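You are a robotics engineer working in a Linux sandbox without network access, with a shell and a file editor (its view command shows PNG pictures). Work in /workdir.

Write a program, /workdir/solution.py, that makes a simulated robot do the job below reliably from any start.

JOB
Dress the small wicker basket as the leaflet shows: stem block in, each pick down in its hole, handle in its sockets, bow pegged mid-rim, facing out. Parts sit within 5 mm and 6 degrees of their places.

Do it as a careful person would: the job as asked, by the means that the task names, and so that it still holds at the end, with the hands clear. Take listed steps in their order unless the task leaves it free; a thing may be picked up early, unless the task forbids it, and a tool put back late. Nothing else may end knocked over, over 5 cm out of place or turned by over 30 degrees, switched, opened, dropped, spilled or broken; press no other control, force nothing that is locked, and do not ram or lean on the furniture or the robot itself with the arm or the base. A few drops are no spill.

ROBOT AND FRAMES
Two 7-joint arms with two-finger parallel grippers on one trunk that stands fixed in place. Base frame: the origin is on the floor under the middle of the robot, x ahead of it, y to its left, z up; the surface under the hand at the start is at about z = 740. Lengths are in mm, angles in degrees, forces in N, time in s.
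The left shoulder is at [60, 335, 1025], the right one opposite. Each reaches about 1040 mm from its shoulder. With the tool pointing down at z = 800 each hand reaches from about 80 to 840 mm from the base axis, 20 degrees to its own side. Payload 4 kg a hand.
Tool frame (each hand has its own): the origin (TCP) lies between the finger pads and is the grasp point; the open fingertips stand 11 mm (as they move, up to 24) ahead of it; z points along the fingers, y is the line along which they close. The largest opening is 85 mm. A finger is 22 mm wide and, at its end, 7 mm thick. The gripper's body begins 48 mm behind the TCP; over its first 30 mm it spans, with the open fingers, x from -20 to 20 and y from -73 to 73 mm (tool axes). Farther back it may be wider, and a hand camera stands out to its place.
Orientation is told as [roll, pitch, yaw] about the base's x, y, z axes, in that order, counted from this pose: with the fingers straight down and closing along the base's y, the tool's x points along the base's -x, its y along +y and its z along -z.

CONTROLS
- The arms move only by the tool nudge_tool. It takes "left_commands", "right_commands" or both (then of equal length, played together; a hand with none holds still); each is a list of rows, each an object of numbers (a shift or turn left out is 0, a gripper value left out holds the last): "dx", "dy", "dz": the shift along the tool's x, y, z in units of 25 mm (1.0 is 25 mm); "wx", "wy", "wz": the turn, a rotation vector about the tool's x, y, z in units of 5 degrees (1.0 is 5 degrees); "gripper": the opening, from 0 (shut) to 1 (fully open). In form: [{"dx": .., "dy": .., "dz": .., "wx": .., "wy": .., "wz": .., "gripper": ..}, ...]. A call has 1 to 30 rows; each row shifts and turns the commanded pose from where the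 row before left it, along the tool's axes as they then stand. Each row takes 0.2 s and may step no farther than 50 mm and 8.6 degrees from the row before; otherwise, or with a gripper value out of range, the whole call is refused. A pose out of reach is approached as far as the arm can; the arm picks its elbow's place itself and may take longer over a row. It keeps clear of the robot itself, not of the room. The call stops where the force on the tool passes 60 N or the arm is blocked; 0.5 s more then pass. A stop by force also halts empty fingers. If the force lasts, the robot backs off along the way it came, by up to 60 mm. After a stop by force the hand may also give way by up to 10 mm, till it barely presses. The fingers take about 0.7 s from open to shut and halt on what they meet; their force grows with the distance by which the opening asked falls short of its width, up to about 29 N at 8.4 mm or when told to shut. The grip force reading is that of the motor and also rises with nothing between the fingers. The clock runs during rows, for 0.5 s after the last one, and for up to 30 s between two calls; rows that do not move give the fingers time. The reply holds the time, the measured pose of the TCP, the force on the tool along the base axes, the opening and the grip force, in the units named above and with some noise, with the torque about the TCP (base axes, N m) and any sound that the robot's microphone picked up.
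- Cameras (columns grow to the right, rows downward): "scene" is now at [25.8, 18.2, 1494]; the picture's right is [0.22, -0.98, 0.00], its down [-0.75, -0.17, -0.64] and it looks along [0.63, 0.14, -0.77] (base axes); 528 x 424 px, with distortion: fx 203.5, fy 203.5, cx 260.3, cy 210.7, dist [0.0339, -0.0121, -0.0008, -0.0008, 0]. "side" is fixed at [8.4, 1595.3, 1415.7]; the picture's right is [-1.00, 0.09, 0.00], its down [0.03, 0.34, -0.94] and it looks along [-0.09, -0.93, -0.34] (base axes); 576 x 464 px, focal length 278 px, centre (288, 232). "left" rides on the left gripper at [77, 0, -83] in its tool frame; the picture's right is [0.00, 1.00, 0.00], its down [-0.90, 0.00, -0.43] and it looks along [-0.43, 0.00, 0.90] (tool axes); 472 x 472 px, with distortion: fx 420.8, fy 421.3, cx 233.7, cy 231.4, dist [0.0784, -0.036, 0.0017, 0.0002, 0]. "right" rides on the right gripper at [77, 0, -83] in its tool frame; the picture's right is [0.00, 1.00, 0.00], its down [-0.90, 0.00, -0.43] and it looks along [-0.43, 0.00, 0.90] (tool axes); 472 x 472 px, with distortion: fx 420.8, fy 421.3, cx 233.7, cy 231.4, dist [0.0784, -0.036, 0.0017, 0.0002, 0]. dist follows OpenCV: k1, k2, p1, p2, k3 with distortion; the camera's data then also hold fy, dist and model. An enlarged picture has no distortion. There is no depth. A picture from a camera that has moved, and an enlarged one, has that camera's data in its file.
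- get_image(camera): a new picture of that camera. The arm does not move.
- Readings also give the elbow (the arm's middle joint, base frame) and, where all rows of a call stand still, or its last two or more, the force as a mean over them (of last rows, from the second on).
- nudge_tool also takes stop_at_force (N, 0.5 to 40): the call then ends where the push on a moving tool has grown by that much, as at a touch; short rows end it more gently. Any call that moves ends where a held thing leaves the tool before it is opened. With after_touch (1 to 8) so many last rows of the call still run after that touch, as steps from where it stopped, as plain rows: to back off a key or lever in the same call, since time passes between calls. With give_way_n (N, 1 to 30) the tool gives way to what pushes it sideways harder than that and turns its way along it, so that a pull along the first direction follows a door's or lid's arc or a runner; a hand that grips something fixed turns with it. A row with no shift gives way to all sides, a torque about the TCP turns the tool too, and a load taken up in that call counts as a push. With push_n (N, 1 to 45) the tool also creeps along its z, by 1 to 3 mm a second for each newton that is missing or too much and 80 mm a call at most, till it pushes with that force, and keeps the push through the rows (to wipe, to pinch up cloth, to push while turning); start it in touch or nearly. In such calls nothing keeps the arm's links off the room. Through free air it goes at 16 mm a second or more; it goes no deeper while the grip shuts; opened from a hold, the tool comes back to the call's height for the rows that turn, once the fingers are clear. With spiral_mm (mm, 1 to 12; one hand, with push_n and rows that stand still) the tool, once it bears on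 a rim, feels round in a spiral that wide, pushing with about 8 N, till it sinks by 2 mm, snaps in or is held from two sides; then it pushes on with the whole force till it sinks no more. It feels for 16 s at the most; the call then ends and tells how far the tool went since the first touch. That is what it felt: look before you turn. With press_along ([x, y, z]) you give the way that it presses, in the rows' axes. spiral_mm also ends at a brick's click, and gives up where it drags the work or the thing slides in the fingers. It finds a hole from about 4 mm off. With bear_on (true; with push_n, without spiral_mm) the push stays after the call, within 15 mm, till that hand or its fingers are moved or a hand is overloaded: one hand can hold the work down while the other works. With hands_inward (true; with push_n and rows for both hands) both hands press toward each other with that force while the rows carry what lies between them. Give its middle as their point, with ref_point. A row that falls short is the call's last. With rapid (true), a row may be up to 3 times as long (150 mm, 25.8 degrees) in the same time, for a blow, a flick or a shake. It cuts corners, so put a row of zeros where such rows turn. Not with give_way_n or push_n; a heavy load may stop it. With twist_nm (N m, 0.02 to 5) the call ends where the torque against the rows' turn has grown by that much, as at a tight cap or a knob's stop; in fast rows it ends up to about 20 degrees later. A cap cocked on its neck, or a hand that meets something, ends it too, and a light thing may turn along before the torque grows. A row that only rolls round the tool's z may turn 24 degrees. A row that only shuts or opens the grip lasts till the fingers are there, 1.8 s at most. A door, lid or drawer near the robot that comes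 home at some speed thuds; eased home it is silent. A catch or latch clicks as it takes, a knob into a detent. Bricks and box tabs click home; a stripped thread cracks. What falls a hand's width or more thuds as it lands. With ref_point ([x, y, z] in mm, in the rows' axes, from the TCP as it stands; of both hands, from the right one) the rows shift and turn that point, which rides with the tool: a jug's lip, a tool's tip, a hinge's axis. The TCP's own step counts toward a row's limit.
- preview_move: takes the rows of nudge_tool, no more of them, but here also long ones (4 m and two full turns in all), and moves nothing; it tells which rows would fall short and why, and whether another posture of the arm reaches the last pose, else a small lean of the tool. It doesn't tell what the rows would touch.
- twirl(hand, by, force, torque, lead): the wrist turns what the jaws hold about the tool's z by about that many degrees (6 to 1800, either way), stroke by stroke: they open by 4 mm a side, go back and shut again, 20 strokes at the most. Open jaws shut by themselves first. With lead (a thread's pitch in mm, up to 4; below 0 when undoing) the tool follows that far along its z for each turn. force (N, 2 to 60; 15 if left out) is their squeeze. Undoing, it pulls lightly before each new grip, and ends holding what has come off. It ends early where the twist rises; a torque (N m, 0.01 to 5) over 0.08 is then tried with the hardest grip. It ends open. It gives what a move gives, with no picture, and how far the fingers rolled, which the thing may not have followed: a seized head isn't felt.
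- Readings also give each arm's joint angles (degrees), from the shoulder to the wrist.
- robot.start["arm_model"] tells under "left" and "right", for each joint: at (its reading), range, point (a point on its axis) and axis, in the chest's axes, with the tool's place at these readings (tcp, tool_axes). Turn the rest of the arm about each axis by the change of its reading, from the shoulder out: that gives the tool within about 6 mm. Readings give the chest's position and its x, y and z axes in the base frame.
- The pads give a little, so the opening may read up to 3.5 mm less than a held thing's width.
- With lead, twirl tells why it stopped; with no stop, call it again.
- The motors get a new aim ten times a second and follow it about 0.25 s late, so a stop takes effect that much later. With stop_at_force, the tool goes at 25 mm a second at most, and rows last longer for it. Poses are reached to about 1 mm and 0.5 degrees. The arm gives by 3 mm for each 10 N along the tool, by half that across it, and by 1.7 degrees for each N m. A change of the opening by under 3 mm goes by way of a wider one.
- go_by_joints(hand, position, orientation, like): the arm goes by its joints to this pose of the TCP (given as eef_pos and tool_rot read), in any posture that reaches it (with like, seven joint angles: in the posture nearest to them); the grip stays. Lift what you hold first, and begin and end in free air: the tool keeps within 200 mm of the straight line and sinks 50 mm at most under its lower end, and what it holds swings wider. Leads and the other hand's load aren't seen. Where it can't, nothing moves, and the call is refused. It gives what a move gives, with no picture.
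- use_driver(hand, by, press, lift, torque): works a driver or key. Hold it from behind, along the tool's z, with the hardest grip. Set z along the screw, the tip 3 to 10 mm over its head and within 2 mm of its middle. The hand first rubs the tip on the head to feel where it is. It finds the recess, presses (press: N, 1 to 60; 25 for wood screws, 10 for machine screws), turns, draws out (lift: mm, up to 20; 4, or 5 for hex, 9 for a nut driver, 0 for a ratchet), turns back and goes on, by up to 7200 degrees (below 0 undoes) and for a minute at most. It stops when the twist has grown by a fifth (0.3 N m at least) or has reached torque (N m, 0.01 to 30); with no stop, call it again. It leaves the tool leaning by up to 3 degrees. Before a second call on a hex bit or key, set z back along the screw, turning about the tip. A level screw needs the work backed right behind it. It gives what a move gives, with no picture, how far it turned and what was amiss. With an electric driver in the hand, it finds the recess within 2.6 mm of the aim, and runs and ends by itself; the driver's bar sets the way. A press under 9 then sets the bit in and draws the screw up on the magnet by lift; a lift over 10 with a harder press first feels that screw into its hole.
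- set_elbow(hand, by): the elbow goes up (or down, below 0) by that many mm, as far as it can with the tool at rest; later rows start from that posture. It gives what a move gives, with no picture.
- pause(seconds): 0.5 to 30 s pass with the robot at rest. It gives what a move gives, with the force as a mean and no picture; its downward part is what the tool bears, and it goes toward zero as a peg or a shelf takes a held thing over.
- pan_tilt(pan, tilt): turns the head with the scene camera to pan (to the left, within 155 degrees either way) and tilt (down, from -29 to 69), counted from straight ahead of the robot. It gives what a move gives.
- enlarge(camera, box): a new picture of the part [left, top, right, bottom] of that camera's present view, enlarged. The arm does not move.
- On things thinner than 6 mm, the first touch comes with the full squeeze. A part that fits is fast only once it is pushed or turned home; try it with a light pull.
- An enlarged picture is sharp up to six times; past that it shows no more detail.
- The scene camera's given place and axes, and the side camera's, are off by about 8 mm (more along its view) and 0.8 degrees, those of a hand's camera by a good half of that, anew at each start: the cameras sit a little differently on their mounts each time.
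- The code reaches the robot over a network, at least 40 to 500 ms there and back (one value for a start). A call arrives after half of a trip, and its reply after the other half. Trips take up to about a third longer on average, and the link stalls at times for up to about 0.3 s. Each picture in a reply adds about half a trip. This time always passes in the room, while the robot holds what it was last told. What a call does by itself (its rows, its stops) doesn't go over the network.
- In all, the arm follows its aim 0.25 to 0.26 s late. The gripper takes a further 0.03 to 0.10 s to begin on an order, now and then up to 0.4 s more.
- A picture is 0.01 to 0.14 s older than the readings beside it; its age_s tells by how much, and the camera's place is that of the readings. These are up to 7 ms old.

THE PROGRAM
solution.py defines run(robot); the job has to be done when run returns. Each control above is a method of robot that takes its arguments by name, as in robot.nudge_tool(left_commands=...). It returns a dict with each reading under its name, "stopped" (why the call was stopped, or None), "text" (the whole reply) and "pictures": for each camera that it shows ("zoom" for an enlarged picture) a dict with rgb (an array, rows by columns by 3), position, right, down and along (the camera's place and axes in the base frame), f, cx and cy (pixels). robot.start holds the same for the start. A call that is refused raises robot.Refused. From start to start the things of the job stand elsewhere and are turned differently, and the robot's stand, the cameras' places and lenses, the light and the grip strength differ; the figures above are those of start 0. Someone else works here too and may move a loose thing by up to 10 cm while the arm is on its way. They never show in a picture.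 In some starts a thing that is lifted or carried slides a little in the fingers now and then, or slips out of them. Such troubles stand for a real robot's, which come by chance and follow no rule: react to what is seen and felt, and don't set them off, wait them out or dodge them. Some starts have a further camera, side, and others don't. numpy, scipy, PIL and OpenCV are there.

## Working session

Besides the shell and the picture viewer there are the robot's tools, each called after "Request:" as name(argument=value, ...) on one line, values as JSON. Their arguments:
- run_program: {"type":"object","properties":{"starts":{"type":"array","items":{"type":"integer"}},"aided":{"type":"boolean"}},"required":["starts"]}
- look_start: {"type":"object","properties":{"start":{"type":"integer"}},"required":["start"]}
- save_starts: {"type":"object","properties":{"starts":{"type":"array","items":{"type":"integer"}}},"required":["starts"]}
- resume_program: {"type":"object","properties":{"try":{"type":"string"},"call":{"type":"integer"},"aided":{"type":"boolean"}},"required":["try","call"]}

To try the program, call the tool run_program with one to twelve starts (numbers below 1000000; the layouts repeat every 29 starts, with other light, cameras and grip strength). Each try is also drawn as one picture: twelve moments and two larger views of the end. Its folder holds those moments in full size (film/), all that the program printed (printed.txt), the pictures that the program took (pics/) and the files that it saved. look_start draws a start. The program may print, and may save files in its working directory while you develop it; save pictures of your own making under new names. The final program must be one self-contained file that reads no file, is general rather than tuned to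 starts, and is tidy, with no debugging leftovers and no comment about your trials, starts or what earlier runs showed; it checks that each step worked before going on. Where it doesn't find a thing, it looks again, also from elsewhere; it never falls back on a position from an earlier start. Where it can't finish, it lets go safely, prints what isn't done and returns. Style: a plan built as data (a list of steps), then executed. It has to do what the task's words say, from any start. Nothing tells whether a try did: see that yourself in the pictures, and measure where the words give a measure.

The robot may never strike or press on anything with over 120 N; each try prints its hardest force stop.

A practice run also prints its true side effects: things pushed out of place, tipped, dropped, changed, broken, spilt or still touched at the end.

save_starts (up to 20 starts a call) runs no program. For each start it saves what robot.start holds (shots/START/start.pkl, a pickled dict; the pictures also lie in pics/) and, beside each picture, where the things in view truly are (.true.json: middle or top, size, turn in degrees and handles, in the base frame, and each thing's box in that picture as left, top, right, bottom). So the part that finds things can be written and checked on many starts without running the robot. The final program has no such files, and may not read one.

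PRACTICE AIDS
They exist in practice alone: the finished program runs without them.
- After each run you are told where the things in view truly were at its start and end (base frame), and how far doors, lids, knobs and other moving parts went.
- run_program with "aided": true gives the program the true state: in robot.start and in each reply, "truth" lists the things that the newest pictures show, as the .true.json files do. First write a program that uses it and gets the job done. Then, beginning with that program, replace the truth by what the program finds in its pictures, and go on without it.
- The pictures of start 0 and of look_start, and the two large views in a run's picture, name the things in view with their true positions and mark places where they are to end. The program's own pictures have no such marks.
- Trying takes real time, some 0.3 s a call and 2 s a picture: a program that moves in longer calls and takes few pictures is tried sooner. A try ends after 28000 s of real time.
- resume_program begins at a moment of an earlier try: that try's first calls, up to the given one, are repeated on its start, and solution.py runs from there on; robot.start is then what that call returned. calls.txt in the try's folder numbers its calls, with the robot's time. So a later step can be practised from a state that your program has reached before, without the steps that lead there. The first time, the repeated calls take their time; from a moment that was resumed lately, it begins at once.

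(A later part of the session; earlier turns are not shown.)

```bash
cd /workdir && sed -n 1,400p src/f_job.py
```

```text
# ---------------------------------------------------------------- moving about and looking

class Room:
    """The robot and the things that it knows of."""

    def __init__(self, robot):
        self.rig = Rig(robot)
        self.arms = self.rig.arms
        self.things = []

    def add(self, kind, pose, support=None):
        self.things.append(Thing(kind, pose, pose, support))
        return self.things[-1]

    def relocate(self, thing, pose):
        """Notes a thing's new pose; what stands in it goes along."""
        change = pose @ inverse(thing.pose)
        thing.pose = pose
        for other in self.things:
            if other.support is thing:
                self.relocate(other, change @ other.pose)

    def standing_things(self, *ignored):
        ignored += tuple(arm.held for arm in self.arms)
        return [thing for thing in self.things if not thing.lost and thing not in ignored]

    def obstacles(self, *ignored):
        return np.vstack([np.zeros((0, 4))] + [thing.balls() for thing in self.standing_things(*ignored)])

    def on_table(self, points):
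        """Whether points lie over the stretch of table that the racks mark out."""
        corners = np.vstack([placed(thing.pose, OUTLINES["rack"][0]) for thing in self.things
                             if thing.kind == "rack"])[:, :2]
        return np.all((points[..., :2] > corners.min(0) - 12) & (points[..., :2] < corners.max(0) + 12))

    def nearest_arm(self, point):
        return min(self.arms, key=lambda arm: norm(arm.shoulder - point))

    def go(self, arm, pose):
        """Moves a hand along a free way or, failing that, high over everything by its joints."""
        path, step = None, 30 if arm.held else 45
        if not arm.twisted:
            with suppress(OutOfReach):
                path = route(arm, pose, self.obstacles())
        if path is None:
            note("by joints", arm.name, arm.read("joint angles"))
            with suppress(OutOfReach):
                arm.move(*route(arm, aloft(arm, arm.aim), self.obstacles()), step=step)
            if gap_at(arm, arm.aim, self.obstacles()) < 15:
                raise OutOfReach(f"the {arm.name} hand has no room to turn")
            arm.joints_to(aloft(arm, pose), EASY_POSTURE)
            path = route(arm, pose, self.obstacles())
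        arm.move(*path, step=step)

    def park(self, arm):
        if norm(arm.aim[:3, 3] - arm.rest[:3, 3]) > 20 or arm.twisted:
            self.go(arm, arm.rest)
            arm.lift_elbow()

    def park_both(self):
        for arm in self.arms:
            self.park(arm)

    def travel(self, arm, pose):
        for other in self.arms:
            if other is not arm:
                self.park(other)
        self.go(arm, pose)

    def approach(self, arm, pose):
        self.travel(arm, pose)
        arm.settle(pose, tolerance=2.5)

    def look(self, arm, point, distance, toward, lean=(0, 0, 0)):
        self.travel(arm, plan_look(arm, point, distance, toward, lean, self.obstacles()))
        if arm.held is None:
            arm.lift_elbow()
            if arm.opening < FULL_OPENING:
                arm.grip(FULL_OPENING)
        return arm.view()

    def look_round(self, point, distance):
        """Views of a point from as many sides as can be reached."""
        arm, views = self.nearest_arm(point), []
        for lean in ((0, 0, 0), (26, 0, 0), (0, 22, 0), (-26, 0, 0), (0, -26, 0)):
            with suppress(OutOfReach):
                views.append(self.look(arm, point, distance, heading(point - arm.shoulder) / 2, lean))
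        return views

    def get_ready(self):
        for arm in self.arms:
            arm.move(shifted(arm.aim, UP * max(0, arm.rest[2, 3] - 20 - arm.aim[2, 3])))
        for arm in self.arms:
            arm.joints_to(arm.rest, EASY_POSTURE)


# ---------------------------------------------------------------- finding the things

# The swing and tilt of the hand, the camera's distance, and the place looked at beside the block's middle.
CALIBRATION_VIEWS = [(0, 25, 330, 0, 0), (-55, 25, 330, 50, 30), (55, 25, 330, -40, -30),
                     (25, 48, 340, 0, 0), (-25, 5, 340, 0, 0), (0, 25, 440, 70, -50)]
LOOK_DISTANCES = {"rack": 420, "holder": 450, "stand": 370, "basket": 340}
SEARCH_PLACES = [np.array([x, y, TABLE + 40]) for x, ys in ((470, (-300, -20, 260, 520)), (680, (420, 130, -160)))
                 for y in ys]


class Finder(Room):
    def __init__(self, robot):
        super().__init__(robot)
        self.block = self.basket = self.handle = self.bow = None
        self.survey = []

    def take_survey(self):
        """Pictures of the whole work area from the head."""
        self.park_both()
        (near, far), (right, left) = WORK_AREA
        edges = np.linspace(right, left, 4)
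        self.survey = [self.rig.scene_view([(near, y, TABLE) for y in sides]
                                           + [(far, y, TABLE + 110) for y in sides]).picture
                       for sides in zip(edges, edges[1:])]

    def rough_poses(self, kind, *ignored):
        """Places where a thing may be: by the head's pictures, by new ones, and by the hands' cameras."""
        taken = [thing.pose[:3, 3] for thing in self.standing_things(*ignored) if thing.kind in MARKS]
        for fresh in (False, True) if self.survey else (True,):
            if fresh:
                self.take_survey()
            views = [View(picture, self.arms[0].scene_mount) for picture in self.survey]
            yield from candidates(views, kind, 2, taken=taken)
        for place in SEARCH_PLACES:
            with suppress(Trouble):
                views.append(self.look(self.nearest_arm(place), place, 540, 0))
        yield from candidates(views[len(self.survey):], kind, 4, taken=taken)

    def search_block(self):
        """Finds the block anywhere on the table; gives the arm that saw it and its pose."""
        self.survey = []
        for rough in self.rough_poses("block", self.block):
            arm = self.nearest_arm(rough[:3, 3])
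            with suppress(Trouble):
                view = self.look(arm, placed(rough, UP * BLOCK[2]), 360, yaw_of(rough))
                pose, count = fit_block(rough, block_holes(view, rough, 50, 8), 6)
                if count >= 8:
                    return arm, pose
        raise Trouble("the stem block is not to be seen")

    def calibrate(self):
        """Finds the block and learns on its holes how the cameras really sit."""
        first, pose = self.search_block()
        for arm in sorted(self.arms, key=lambda arm: arm is not first):
            pose = self.calibrate_arm(arm, pose)
        self.block = self.add("block", standing(*pose[:2, 3], TABLE, yaw_of(pose)))

    def calibrate_arm(self, arm, block):
        def sighting(view):
            holes = block_holes(view, block, 30, 3)
            if fit_block(block, holes, 7)[1] < max(5, len(holes)):
                return []
            return [(view.picture, list(holes), view.project(list(holes.values())))]

        sightings = []
        top = placed(block, UP * BLOCK[2])
        facing = heading(top - arm.shoulder) / 2
        for swing, tilt, distance, x, y in CALIBRATION_VIEWS:
            poses = [viewing(top + [x, y, 0], distance,
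                             leaning(facing + swing * share - arm.side * turn, tilt + lean))
                     for lean in (0, 10, -10) for share, turn in ((1, 0), (1, 20), (0.5, 20), (0, 30))]
            poses = [shifted(pose, UP * max(0, TABLE + 255 - pose[2, 3])) for pose in poses]
            for pose in [pose for pose in poses if arm.reach(pose) > 10][:3]:
                with suppress(Trouble):
                    self.travel(arm, pose)
                    sightings += sighting(arm.view())
                    break
        if len(sightings) < 4:
            raise Trouble("too few views of the block's holes")
        mount, block, scatter = fit_mount(block, sightings, np.array([5, 5, 5, .5, .5, .5, 50, 50, 3, 10]))
        note("calibrated", arm.name, len(sightings), mount, block[:3, 3], yaw_of(block), scatter)
        if scatter > 0.6:
            raise Trouble("the views of the block do not agree")
        arm.mount = mount
        self.park(arm)
        sightings = sighting(self.rig.scene_view(placed(block, rectangle(BLOCK, 25)[0])))
        if not sightings:
            raise Trouble("the head camera does not show the block's holes")
        arm.scene_mount = fit_mount(block, sightings, np.array([8, 8, 14, .8, .8, .8] + [0.01] * 4))[0]
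        return block

    def outline_pose(self, arm, kind, rough, point=None):
        """Looks down on a thing's rough place and fits its outline: the pose and the view, or None."""
        outline = OUTLINES[kind]
        for slant in (0, 15):
            point = placed(rough, UP * outline[0][0, 2]) if point is None or slant else point
            view = self.look(arm, point, LOOK_DISTANCES[kind], wrap(yaw_of(rough), 180), (0, -slant, 0))
            pose, share = fit_outline(view, rough, outline)
            note(kind, pose[:3, 3], yaw_of(pose), share)
            if share > 0.42 and norm(pose[:2, 3] - rough[:2, 3]) < 15:
                return pose, view
            rough = candidates([view], kind, 1, [(middle - 130, middle + 130) for middle in rough[:2, 3]])[0]
        return None

    def search(self, kind, *ignored):
        """Finds a thing anywhere on the table by its outline; gives its pose and a view of it."""
        for rough in self.rough_poses(kind, *ignored):
            with suppress(Trouble):
                found = self.outline_pose(self.nearest_arm(rough[:3, 3]), kind, rough)
                if found and all(norm(thing.pose[:2, 3] - found[0][:2, 3]) > 55
                                 for thing in self.standing_things(*ignored) if thing.kind == kind):
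                    return found
        raise Trouble(f"the {kind} is not to be seen")

    def find_rack(self):
        pose, view = self.search("rack")
        feet = [pose @ pose_of(foot) for foot in RACK_FEET]
        shares = np.array([list(head_shares(view, foot).values()) for foot in feet])
        note("heads", [list(LENGTHS)[i][:3] for i in shares.argmax(1)], shares.max(1))
        if shares.max(1).min() < 0.6:
            views = [view] + self.look_round(placed(pose, UP * 100), 360)
            shares = np.mean([[list(head_shares(view, foot).values()) for foot in feet] for view in views], 0)
        if np.sum(shares.max(1) > 0.4) < 4:
            raise Trouble("the rack's picks are not to be seen")
        rack = self.add("rack", pose)
        for foot, share in zip(feet, shares):
            if share.max() > 0.3:
                self.add(list(LENGTHS)[share.argmax()], foot, rack)

    def find_handle(self):
        holder = self.add("holder", self.search("holder")[0])
        self.handle = self.add("handle", holder.pose @ HANDLE_IN_HOLDER, holder)

    def find_bow(self):
        stand = self.add("stand", self.search("stand")[0])
        self.bow = self.add("bow", stand.pose @ BOW_ON_STAND, stand)

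    def find_basket(self):
        self.basket = self.add("basket", self.search("basket")[0])

    def locate_basket(self, arm, point=None):
        """Notes where the basket, and all that is in it, stands now; gives a view of it."""
        found = self.outline_pose(arm, "basket", self.basket.pose, point)
        if not found and arm.held is None:
            self.survey = []
            found = self.outline_pose(arm, "basket", self.search("basket", self.basket, self.block)[0])
        if not found:
            raise Trouble("the basket is not to be seen")
        self.relocate(self.basket, found[0])
        return found[1]

    def locate_block(self, arm):
        """Notes where the block lies now, on the table or in the basket."""
        block, seat = self.block, self.basket.pose @ BLOCK_SEAT
        for _ in range(3):
            last = standing(*block.pose[:2, 3], TABLE, yaw_of(block.pose))
            view = self.look(arm, placed(last, UP * BLOCK[2]), 380, yaw_of(last))
            options = [(last, 12, 4, None), (last, 115, 36, None)]
            if norm(last[:2, 3] - seat[:2, 3]) < 60:
                options.insert(0, (seat, 25, 8, self.basket))
            fits = [(*fit_block(rough, block_holes(view, rough, reach, swing), 2), support)
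                    for rough, reach, swing, support in options]
            pose, count, support = max(fits, key=lambda fit: fit[1] + 1.5 * (fit[2] is not None))
            note("block", pose[:3, 3], yaw_of(pose), [fit[1] for fit in fits])
            if count < 6:
                break
            block.pose = pose
            if count > 10 or support and count > 8:
                block.support, block.lost = support, False
                return
        block.lost = True
        block.pose = self.search_block()[1]
        raise Trouble("the stem block was not where it had been")

    def locate_hole(self, arm, number):
        """Shifts the block's noted pose so that this hole is where the hand's camera sees it."""
        block = self.block
        view = self.locate_basket(arm, placed(block.pose, BLOCK_HOLES[number] * [1, 0.7, 1]))
        holes = block_holes(view, block.pose, 5, 0, [index for index in range(12) if index not in self.planted])
        shifts = {index: hole - placed(block.pose, BLOCK_HOLES[index]) for index, hole in holes.items()}
        note("hole", number, len(holes), shifts.get(number))
        if number in shifts or len(shifts) > 1:
            self.relocate(block, shifted(block.pose, shifts.get(number, np.median(list(shifts.values()), 0))))

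    def sights(self, thing, point, distance):
        return [Sight(view, thing.kind, self.standing_things(thing)) for view in self.look_round(point, distance)]

    def find_fallen(self, thing, *places):
        """Looks for a lost thing: round where it was last, then all over the table.

        It may stand in one of the places, each a base and a seat on it, or still where it was at first.
        """
        if thing.kind not in LENGTHS:
            raise Trouble(f"the {thing.kind} is not to be seen")
        middle = SHAPES[thing.kind][:, :3].mean(0)
        last = at_height(placed(thing.pose, middle), TABLE + 50)
        self.locate_basket(self.nearest_arm(last))
        places = [(thing.home, None)] + [(base.pose @ seat, base) for base, seat in places]
        for point in [last] + sorted(SEARCH_PLACES, key=lambda place: norm(place - last))[:5]:
            sights = self.sights(thing, point, 470)
            found = [place for place in places if is_at(sights, thing.kind, place[0])]
            if not found:
                score, pose = find_pick(sights, thing.kind, point, self.obstacles(thing))
                note("likeness", score)
                if score > 0.35:
                    point = placed(pose, middle)
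                    sights += self.sights(thing, point, 340)
                    score, pose = find_pick(sights, thing.kind, point, self.obstacles(thing))
                    note("found", thing.kind, score, pose is not None and (placed(pose, middle), tilt_of(pose)))
                    found = [place for place in places if is_at(sights, thing.kind, place[0])]
                    found += [(pose, None)] * int(score > 0.42)
            if found:
                thing.pose, thing.support, thing.lost = *found[0], False
                return
        raise Trouble(f"the {thing.kind} is not to be seen")


# ---------------------------------------------------------------- handling

# What goes into holes: the rods' tips, their radius, the length that shows, and the holes' depth.
RODS = {"handle": (np.array([(HANDLE_SPAN, 0, 0), (-HANDLE_SPAN, 0, 0)]), 4.5, 26, SOCKET_DEPTH),
        **dict.fromkeys(LENGTHS, (np.zeros((1, 3)), STEM / 2, 75, HOLE_DEPTH))}
HOVER = 112


class Hands(Finder):
    def __init__(self, robot):
        super().__init__(robot)
        self.move = None
        self.backdrop = None

    def holding(self):
        return self.move is not None and self.move.arm.held is not None

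    def take(self, move):
        arm, thing, pinch = move.arm, move.thing, move.pinch
        tool = thing.pose @ pinch.tool
        over = shifted(tool, move.ways[0] * 60)
        note("take", thing.kind, arm.name, "az", heading(pinch.tool[:3, 1]) + 90, "tilt", 180 - tilt_of(pinch.tool),
             "at", pinch.point[2], "drop", move.drop, "base", move.base and move.base.kind)
        arm.grip(pinch.width + pinch.room)
        self.approach(arm, over)
        if thing is self.block and fit_block(thing.pose, block_holes(arm.view(), thing.pose, 2.5, 1))[1] < 4:
            raise Trouble("the stem block has been moved")
        tare = 0 if thing.at_home else arm.load()
        stopped = arm.feel(tool, 5) and norm(arm.pose[:3, 3] - tool[:3, 3]) > 5
        if not stopped:
            arm.settle(tool, tolerance=1.0)
            arm.grip(0)
        note("gripped", stopped, arm.width, arm.read("wrist_force"))
        got = not stopped and 0.2 * pinch.width < arm.width < pinch.width + 7
        lifted = shifted(tool, way_out(thing, self.obstacles(thing)) * 36)
        hold = inverse(arm.pose) @ thing.pose
        if got and not thing.at_home and thing is not self.block:
            got = not arm.feel(lifted, 4) and arm.load() - tare < 1.6
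            note("load", arm.load() - tare)
            if not got:
                arm.feel(tool, 6)
        if not got:
            thing.lost, thing.foiled = True, thing.foiled + (tool,)
            arm.grip(pinch.width + pinch.room)
            arm.move(over, step=15)
            raise Trouble(f"the fingers did not get the {thing.kind}")
        arm.held, arm.hold, arm.held_width = thing, hold, arm.width
        self.move, thing.support = move, None
        arm.move(*poses_along([arm.aim, lifted], 10), shifted(lifted, UP * 34), step=18)

    def release(self, move):
        arm = move.arm
        move.thing.pose, move.thing.support, arm.held = move.goal, move.base, None
        arm.grip(move.pinch.width + 6)
        arm.wait(2)
        arm.move(shifted(arm.aim, move.ways[1] * 60), step=15)

    def lay_down(self, move):
        tool = move.goal @ inverse(move.arm.hold)
        self.travel(move.arm, shifted(tool, UP * 50))
        move.arm.feel(shifted(tool, UP * move.drop), 3)
        move.thing.lost = True
        self.release(move)

    def table_places(self, thing, turns):
        """Free poses for a thing on the table before the basket, the roomiest first."""
        obstacles, options = self.obstacles(thing), []
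        for turn, ahead, aside in itertools.product(turns, range(100, 241, 20), range(-90, 91, 30)):
            shape = thing.balls(pose_of(np.zeros(3), turn))
            place = placed(self.basket.pose, [-ahead, aside, 0]) - shape[:, :3].mean(0)
            pose = pose_of(at_height(place, TABLE + 1 - lowest(shape)), turn)
            shape = thing.balls(pose)
            if self.on_table(shape):
                gaps = cdist(shape[:, :2], obstacles[:, :2]) - shape[:, 3:] - obstacles[:, 3]
                options.append((min(gaps.min(), 60) - 0.05 * ahead - 0.02 * abs(aside), pose))
        return [pose for _, pose in sorted(options, key=lambda option: -option[0])]

    def choose_move(self, thing, base, seats):
        """A move to one of the seats or, for a fallen pick, to a place from which there is one."""
        obstacles = self.obstacles(thing)
        rolls = [standing(0, 0, 0, yaw) for yaw in range(0, 360, 15)]

        def fallen_move(pick):
            if pick.kind == "star" and abs(pick.pose[2, 0]) < 0.95:
                return None
```

```bash
cd /workdir && sed -n 400,730p src/f_job.py; cat src/g_plan.py
```

```text
                return None
            turns = rolls[::12] if pick.kind == "star" else rolls
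            return plan_move(self.arms, pick, pinches_for(pick), base,
                             [seats[0] @ turn for turn in turns], obstacles)

        if thing.at_home or thing.kind not in LENGTHS:
            move = plan_move(self.arms, thing, upright_pinches(thing.kind), base, seats, obstacles)
        else:
            move = fallen_move(thing)
            for toward in (-45, 45, -70, 70, -20, 20, -90, 90) if move is None else ():
                for place in self.table_places(thing, [lying(thing.kind, toward)])[:1]:
                    if fallen_move(Thing(thing.kind, place, thing.home)):
                        move = plan_move(self.arms, thing, pinches_for(thing), None,
                                         [place @ roll for roll in rolls], obstacles)
                if move:
                    break
        if move is None:
            thing.lost = not thing.at_home
            raise Trouble(f"no way to take the {thing.kind} and set it down")
        return move

    def get(self, thing, base, seats, aim):
        """Gets a thing into a hand so that it can go to one of its seats; `aim` looks at its place."""
        for _ in range(4):
            if not self.holding():
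                if thing.lost:
                    self.find_fallen(thing)
                move = self.choose_move(thing, base, seats)
                if move.base:
                    aim(move.arm)
                self.take(move)
            if self.move.base:
                return self.move
            self.lay_down(self.move)
        raise Trouble(f"the {thing.kind} does not come to lie so that it can be set in")

    def measure_hold(self, move):
        """Shows a held thing's rods to the head camera and corrects its pose in the hand.

        Gives how far the tips were from where they had been thought to be.
        """
        arm, (tips, radius, length, _) = move.arm, RODS[move.thing.kind]
        length = min(length, move.pinch.point[2] - 20)
        spots = [(0.08 * ahead, placed(self.basket.pose, [-ahead, aside, 0]))
                 for ahead in (95, 120, 150, 190) for aside in (-80, -30, 30, 80)]
        backdrop = View(self.backdrop, arm.scene_mount)
        before = placed(arm.hold, tips)
        for reach in (26, 45, 26):
            sightings = []
            for tip in tips:
                for pose in plan_showing(arm, tip, length, spots, backdrop, self.obstacles()):
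                    self.travel(arm, pose)
                    arm.lift_elbow()
                    arm.wait()
                    thing = arm.pose @ arm.hold
                    view = self.rig.scene_view(placed(thing, [tip - UP * 50, tip + UP * (length + 30)]),
                                               arm.scene_mount)
                    view.cast = backdrop.cast
                    seen = find_rod(view, placed(thing, tip), thing[:3, 2], radius, length, reach)
                    if seen:
                        sightings.append((arm.pose, view.place, tip, seen))
            note("sightings", len(sightings))
            if len(sightings) >= 2 * len(tips):
                hold, misfit = fit_hold(arm.hold, move.pinch.point, sightings)
                note("hold", placed(inverse(arm.hold) @ hold, tips) - tips, misfit)
                arm.hold = hold
                if misfit < 0.7:
                    break
        else:
            raise Trouble(f"the held {move.thing.kind} cannot be measured")
        return norm(placed(arm.hold, tips) - before).max()

    def insert(self, move, aim):
        """Lowers the held thing's rods into their holes, feels that they are in, and lets go.

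        Gives the height over its seat at which it was let go.
        """
        arm, (tips, _, _, depth) = move.arm, RODS[move.thing.kind]
        offsets = [np.zeros(3)]
        if move.misses or not move.thing.at_home:
            if self.measure_hold(move) < 3 and move.misses:
                aim(arm)
                offsets += list(ring(3, range(0, 360, 60)))
            rolls = range(-180, 180, 10) if move.thing.kind in LENGTHS.keys() - {"star"} else (0,)
            if not replan(move, rolls, self.obstacles()) and move.thing.kind in LENGTHS:
                self.let_go()
                raise Trouble(f"the {move.thing.kind} lies too crooked in the fingers")
        tool, points = move.goal @ inverse(arm.hold), placed(arm.hold, tips)
        self.travel(arm, shifted(tool, UP * HOVER))
        move.misses += 1
        inside = max(depth + 8, TABLE + RIM_TOP - 7 - move.goal[2, 3])
        for offset in offsets if not arm.feel(shifted(tool, UP * inside), 4) else ():
            arm.settle(shifted(tool, offset + UP * (depth + 5)), points)
            arm.feel(shifted(tool, offset + UP * (move.drop or -6)), 4, step=3)
            height = (placed(arm.pose, points) - placed(tool, points))[:, 2].mean()
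            note("in", (placed(arm.pose, points) - placed(tool, points)).mean(0))
            if height < depth - 7:
                across, along = self.basket.pose[:3, :2].T
                if arm.probe(3.5 * (across if abs(across @ unit(at_height(tool[:3, 1], 0))) > 0.9 else along)) < 0.08:
                    break
                self.release(move)
                return height
        arm.move(shifted(arm.aim, UP * (tool[2, 3] + HOVER - arm.aim[2, 3])), step=15)
        raise Trouble(f"the {move.thing.kind} missed its hole")

    def touch(self, arm, thing, top, force):
        """Presses on a thing's top with the shut fingers; gives how far over the point `top` it was met."""
        pose = plan_touch(arm, top, self.obstacles(thing))
        arm.grip(0)
        self.approach(arm, shifted(pose, UP * 32))
        met = arm.feel(shifted(pose, UP * -12), force, step=4)
        height = arm.pose[2, 3] - pose[2, 3] if met else -np.inf
        note("touch", height)
        arm.move(shifted(arm.aim, UP * 70), step=20)
        return height

    def press_home(self, arm, thing, height):
        """Feels that a thing that has been let go stands at its full depth, or else sees it."""
        top = placed(thing.pose, UP * height)
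        above = self.touch(arm, thing, top, 5)
        if above > 3.5:
            above = self.touch(arm, thing, top, 12)
        if above > 3.5 or above < -10 and (thing.kind == 'bow' or not is_at(self.sights(thing, top, 360), thing.kind, thing.pose)):
            thing.lost, thing.support = True, None
            raise Trouble(f"the {thing.kind} does not stand at its depth")

    def back_off(self):
        """After a trouble, raises each hand that is near to something."""
        for arm in self.arms:
            arm.aim = arm.pose
            poses = [shifted(arm.aim, UP * rise) for rise in range(0, 151, 15)]
            free = [pose for pose in poses if gap_at(arm, pose, self.obstacles()) > 12 and arm.reach(pose) > -10]
            if free and free[0] is not poses[0]:
                arm.move(free[0], step=15)

    def let_go(self):
        """Lays on the table what a hand still holds."""
        if self.holding():
            move = self.move
            self.back_off()
            turn = (move.arm.pose @ move.arm.hold)[:3, :3]
            places = [place for place in self.table_places(move.thing, [turn])
                      if move.arm.reach(place @ inverse(move.arm.hold)) > 0]
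            if not places:
                raise Trouble(f"no room to lay the {move.thing.kind} down")
            move.base, move.seat, move.drop, move.ways = None, places[0], -8, (UP, UP)
            self.lay_down(move)


# ---------------------------------------------------------------- the steps

class Job(Hands):
    def __init__(self, robot):
        super().__init__(robot)
        self.picks = {}
        self.planted = set()
        self.missing = []

    def free_block(self, arm):
        """Draws the block forward, so that the fingers have room behind it."""
        pull = self.block.pose[:3, 0] * -24
        if not self.on_table(self.block.pose[:3, 3] + pull):
            raise Trouble("the stem block cannot be drawn further forward")
        hook = plan_hook(arm, self.block, self.obstacles(self.block))
        arm.grip(0)
        self.approach(arm, shifted(hook, UP * 45))
        arm.feel(hook, 6)
        note("hook", arm.pose[:3, 3] - hook[:3, 3])
        arm.feel(shifted(arm.aim, pull), 15)
        arm.move(shifted(arm.aim, -pull / 6), shifted(arm.aim, UP * 90), step=15)

    def fetch_block(self):
        """Takes the block, unless it lies in the basket."""
        block = self.block
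        arm = self.nearest_arm(self.basket.pose[:3, 3])
        for _ in range(4):
            self.locate_basket(arm)
            self.locate_block(arm)
            if block.support:
                return
            move = plan_move(self.arms, block, upright_pinches("block"), self.basket, [BLOCK_SEAT],
                             self.obstacles(block))
            if move is None:
                self.free_block(arm)
            elif move.arm is arm:
                return self.take(move)
            else:
                arm = move.arm
        raise Trouble("the fingers find no room beside the stem block")

    def lower_block(self, move):
        arm = move.arm
        self.travel(arm, shifted(move.goal @ inverse(arm.hold), UP * 120))
        view = arm.view()
        seen = fit_held_block(view, arm.pose @ arm.hold)
        note("held block", seen is not None and (inverse(arm.pose @ arm.hold) @ seen)[:3, 3],
             seen is not None and turn_between(arm.pose @ arm.hold, seen))
        if seen is not None:
            arm.hold = inverse(arm.pose) @ seen
        pose, share = fit_outline(view, self.basket.pose, OUTLINES["basket"])
        note("hover", share, pose[:3, 3] - self.basket.pose[:3, 3])
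        if move.misses or share < 0.25 or norm(pose[:3, 3] - self.basket.pose[:3, 3]) > 8:
            self.locate_basket(arm)
        move.misses += 1
        tool = move.goal @ inverse(arm.hold)
        self.travel(arm, shifted(tool, UP * 116))
        arm.feel(shifted(tool, UP * move.drop), 5)
        if arm.pose[2, 3] - tool[2, 3] > move.drop + 10:
            raise Trouble("the stem block met the basket")
        arm.settle(arm.aim)
        self.release(move)

    def seat_block(self):
        block = self.block
        if not self.holding():
            self.fetch_block()
        if self.holding():
            self.lower_block(self.move)
        arm = self.nearest_arm(self.basket.pose[:3, 3])
        self.locate_basket(arm)
        self.locate_block(arm)
        corners = OUTLINES["block"][0]
        off = norm(placed(self.basket.pose @ BLOCK_SEAT, corners) - placed(block.pose, corners)).max()
        note("seated", off)
        if off > 6:
            raise Trouble("the stem block does not lie on the basket's floor")
        self.park_both()
        strip = [(x, y, 0) for x in (-290, 0) for y in (-200, 200)]
        self.backdrop = self.rig.scene_view(placed(self.basket.pose, strip)).picture

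    def plant(self, number):
        seat = pose_of(BLOCK_HOLES[number] - UP * HOLE_DEPTH)
        goal = self.block.pose @ seat
        if number not in self.picks:
            free = [thing for thing in self.things
                    if thing.kind == LEAFLET[number] and thing not in self.picks.values()]
            if not free:
                raise Trouble(f"no {LEAFLET[number]} pick is left")
            self.picks[number] = min(free, key=lambda thing: norm(thing.pose[:3, 3] - goal[:3, 3]))
        pick = self.picks[number]
        if pick.lost:
            self.find_fallen(pick, (self.block, seat))
        if pick.support is self.block:
            self.press_home(self.nearest_arm(goal[:3, 3]), pick, LENGTHS[pick.kind])
        else:
            def aim(arm):
                self.locate_hole(arm, number)

            move = self.get(pick, self.block, [seat], aim)
            if self.insert(move, aim) > 3.5:
                self.press_home(move.arm, pick, LENGTHS[pick.kind])
        self.planted.add(number)

    def check_picks(self):
        """Sees that each pick stands in its hole, and sets in again those that do not."""
        if not self.missing:
            view = self.locate_basket(self.nearest_arm(self.basket.pose[:3, 3]))
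            for number in sorted(self.planted):
                pick = self.picks[number]
                note(pick.kind, head_shares(view, pick.pose)[pick.kind])
                if head_shares(view, pick.pose)[pick.kind] < 0.25:
                    pick.lost, pick.support = True, None
                    self.missing.append(number)
        while self.missing:
            self.plant(self.missing[0])
            self.missing.pop(0)

    def fit_handle(self):
        handle, arm = self.handle, self.nearest_arm(self.basket.pose[:3, 3])
        if handle.lost:
            self.find_fallen(handle, *[(self.basket, seat) for seat in HANDLE_SEATS])
        if handle.support is not self.basket:
            move = self.get(handle, self.basket, HANDLE_SEATS, self.locate_basket)
            self.insert(move, self.locate_basket)
            arm = move.arm
        self.press_home(arm, handle, HANDLE_TOP + 7)

    def lower_bow(self, move):
        """Feels for the rim with the peg's slot and lets go where it has gone down over it."""
        arm, best = move.arm, (38, None)
        if move.misses:
            self.locate_basket(arm)
        move.misses += 1

        def lower(across, twist):
            tool = move.goal @ standing(across, 0, 0, twist) @ inverse(arm.hold)
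            arm.move(shifted(arm.aim, UP * max(0, tool[2, 3] + 58 - arm.aim[2, 3])), step=15)
            arm.settle(shifted(tool, UP * max(58, arm.aim[2, 3] - tool[2, 3] - 30)), tolerance=1.0)
            met = arm.feel(shifted(tool, UP * -7), 3, step=4)
            note("bow in", across, twist, met, arm.pose[:3, 3] - tool[:3, 3])
            return arm.pose[2, 3] - tool[2, 3] if met else np.inf

        self.travel(arm, shifted(move.goal @ inverse(arm.hold), UP * HOVER))
        for offset in ((0, 0), (-5, 0), (5, 0), (0, 12), (0, -12), (-10, 0), (10, 0)):
            height = lower(*offset)
            if height < 15:
                return self.release(move)
            best = min(best, (height, offset), key=lambda option: option[0])
        if best[1] is None or lower(*best[1]) > 38:
            raise Trouble("the bow's peg missed the rim")
        self.release(move)

    def peg_bow(self):
        bow, arm = self.bow, self.nearest_arm(self.basket.pose[:3, 3])
        if bow.lost:
            self.find_fallen(bow, (self.basket, BOW_SEAT))
        if bow.support is not self.basket:
            move = self.get(bow, self.basket, [BOW_SEAT], self.locate_basket)
            self.lower_bow(move)
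            arm = move.arm
        self.press_home(arm, bow, KNOB + 9)
        self.straighten_bow(arm)

    def straighten_bow(self, arm):
        """The peg's slot has play, in which the bow sags; this lays its outer leg flat to the basket."""
        obstacles = self.obstacles(self.bow)
        arm = max([arm, *self.arms], key=lambda arm: min(arm.reach(plan_poke(arm, self.bow.pose, obstacles)), 10))
        self.locate_basket(arm)
        poke, inward = plan_poke(arm, self.bow.pose, obstacles), self.basket.pose[:3, 0]
        arm.grip(0)
        self.approach(arm, shifted(poke, UP * 30 - inward * 16))
        arm.settle(shifted(poke, inward * -9))
        met = arm.feel(shifted(poke, inward * 4), 6, step=0.8)
        short = (poke[:3, 3] - arm.pose[:3, 3]) @ inward
        note("poke", met, short, arm.read("wrist_force"))
        arm.move(shifted(arm.aim, inward * -5), step=1.5)
        arm.move(shifted(poke, UP * 50 - inward * 20), step=15)
        if short > 1.5:
            raise Trouble("the bow's peg does not lie flat to the basket")


# ---------------------------------------------------------------- the plan

ATTEMPTS = 7
TIME_LIMIT = 2200
PICK_ORDER = (2, 3, 1, 4, 0, 5, 7, 10, 6, 11, 9, 8)


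@dataclass
class Step:
    """The steps after a `vital` one cannot be taken without it."""
    name: str
    action: callable
    arguments: tuple = ()
    vital: bool = True


PLAN = [
    Step("getting ready", Job.get_ready),
    Step("finding the stem block", Job.calibrate),
    Step("finding the first rack", Job.find_rack),
    Step("finding the second rack", Job.find_rack),
    Step("finding the handle", Job.find_handle),
    Step("finding the bow", Job.find_bow),
    Step("finding the basket", Job.find_basket),
    Step("stem block in", Job.seat_block),
    *[Step(f"{LEAFLET[number]} pick in hole {number + 1}", Job.plant, (number,), vital=False)
      for number in PICK_ORDER],
    Step("all picks down in their holes", Job.check_picks, vital=False),
    Step("handle in its sockets", Job.fit_handle, vital=False),
    Step("bow pegged mid-rim", Job.peg_bow, vital=False),
]


def carry_out(job, name, action, arguments=(), attempts=ATTEMPTS):
    """Tries an action until it works, and tells whether it did."""
    for attempt in range(attempts):
        try:
            if attempt:
                with suppress(Trouble):
                    job.back_off()
            action(job, *arguments)
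            return True
        except Trouble as trouble:
            print(f"{name}: {trouble}")
            note("TROUBLE", trouble)
            if job.rig.reading["time_s"] > TIME_LIMIT:
                break
    return False


def run(robot):
    job, undone = Job(robot), list(PLAN)
    for step in PLAN:
        if carry_out(job, step.name, step.action, step.arguments):
            undone.remove(step)
        elif not carry_out(job, "letting go", Job.let_go) or step.vital or job.rig.reading["time_s"] > TIME_LIMIT:
            break
    carry_out(job, "clearing the hands", Job.park_both)
    print("Not done: " + "; ".join(step.name for step in undone) if undone else "The basket is dressed.")
```

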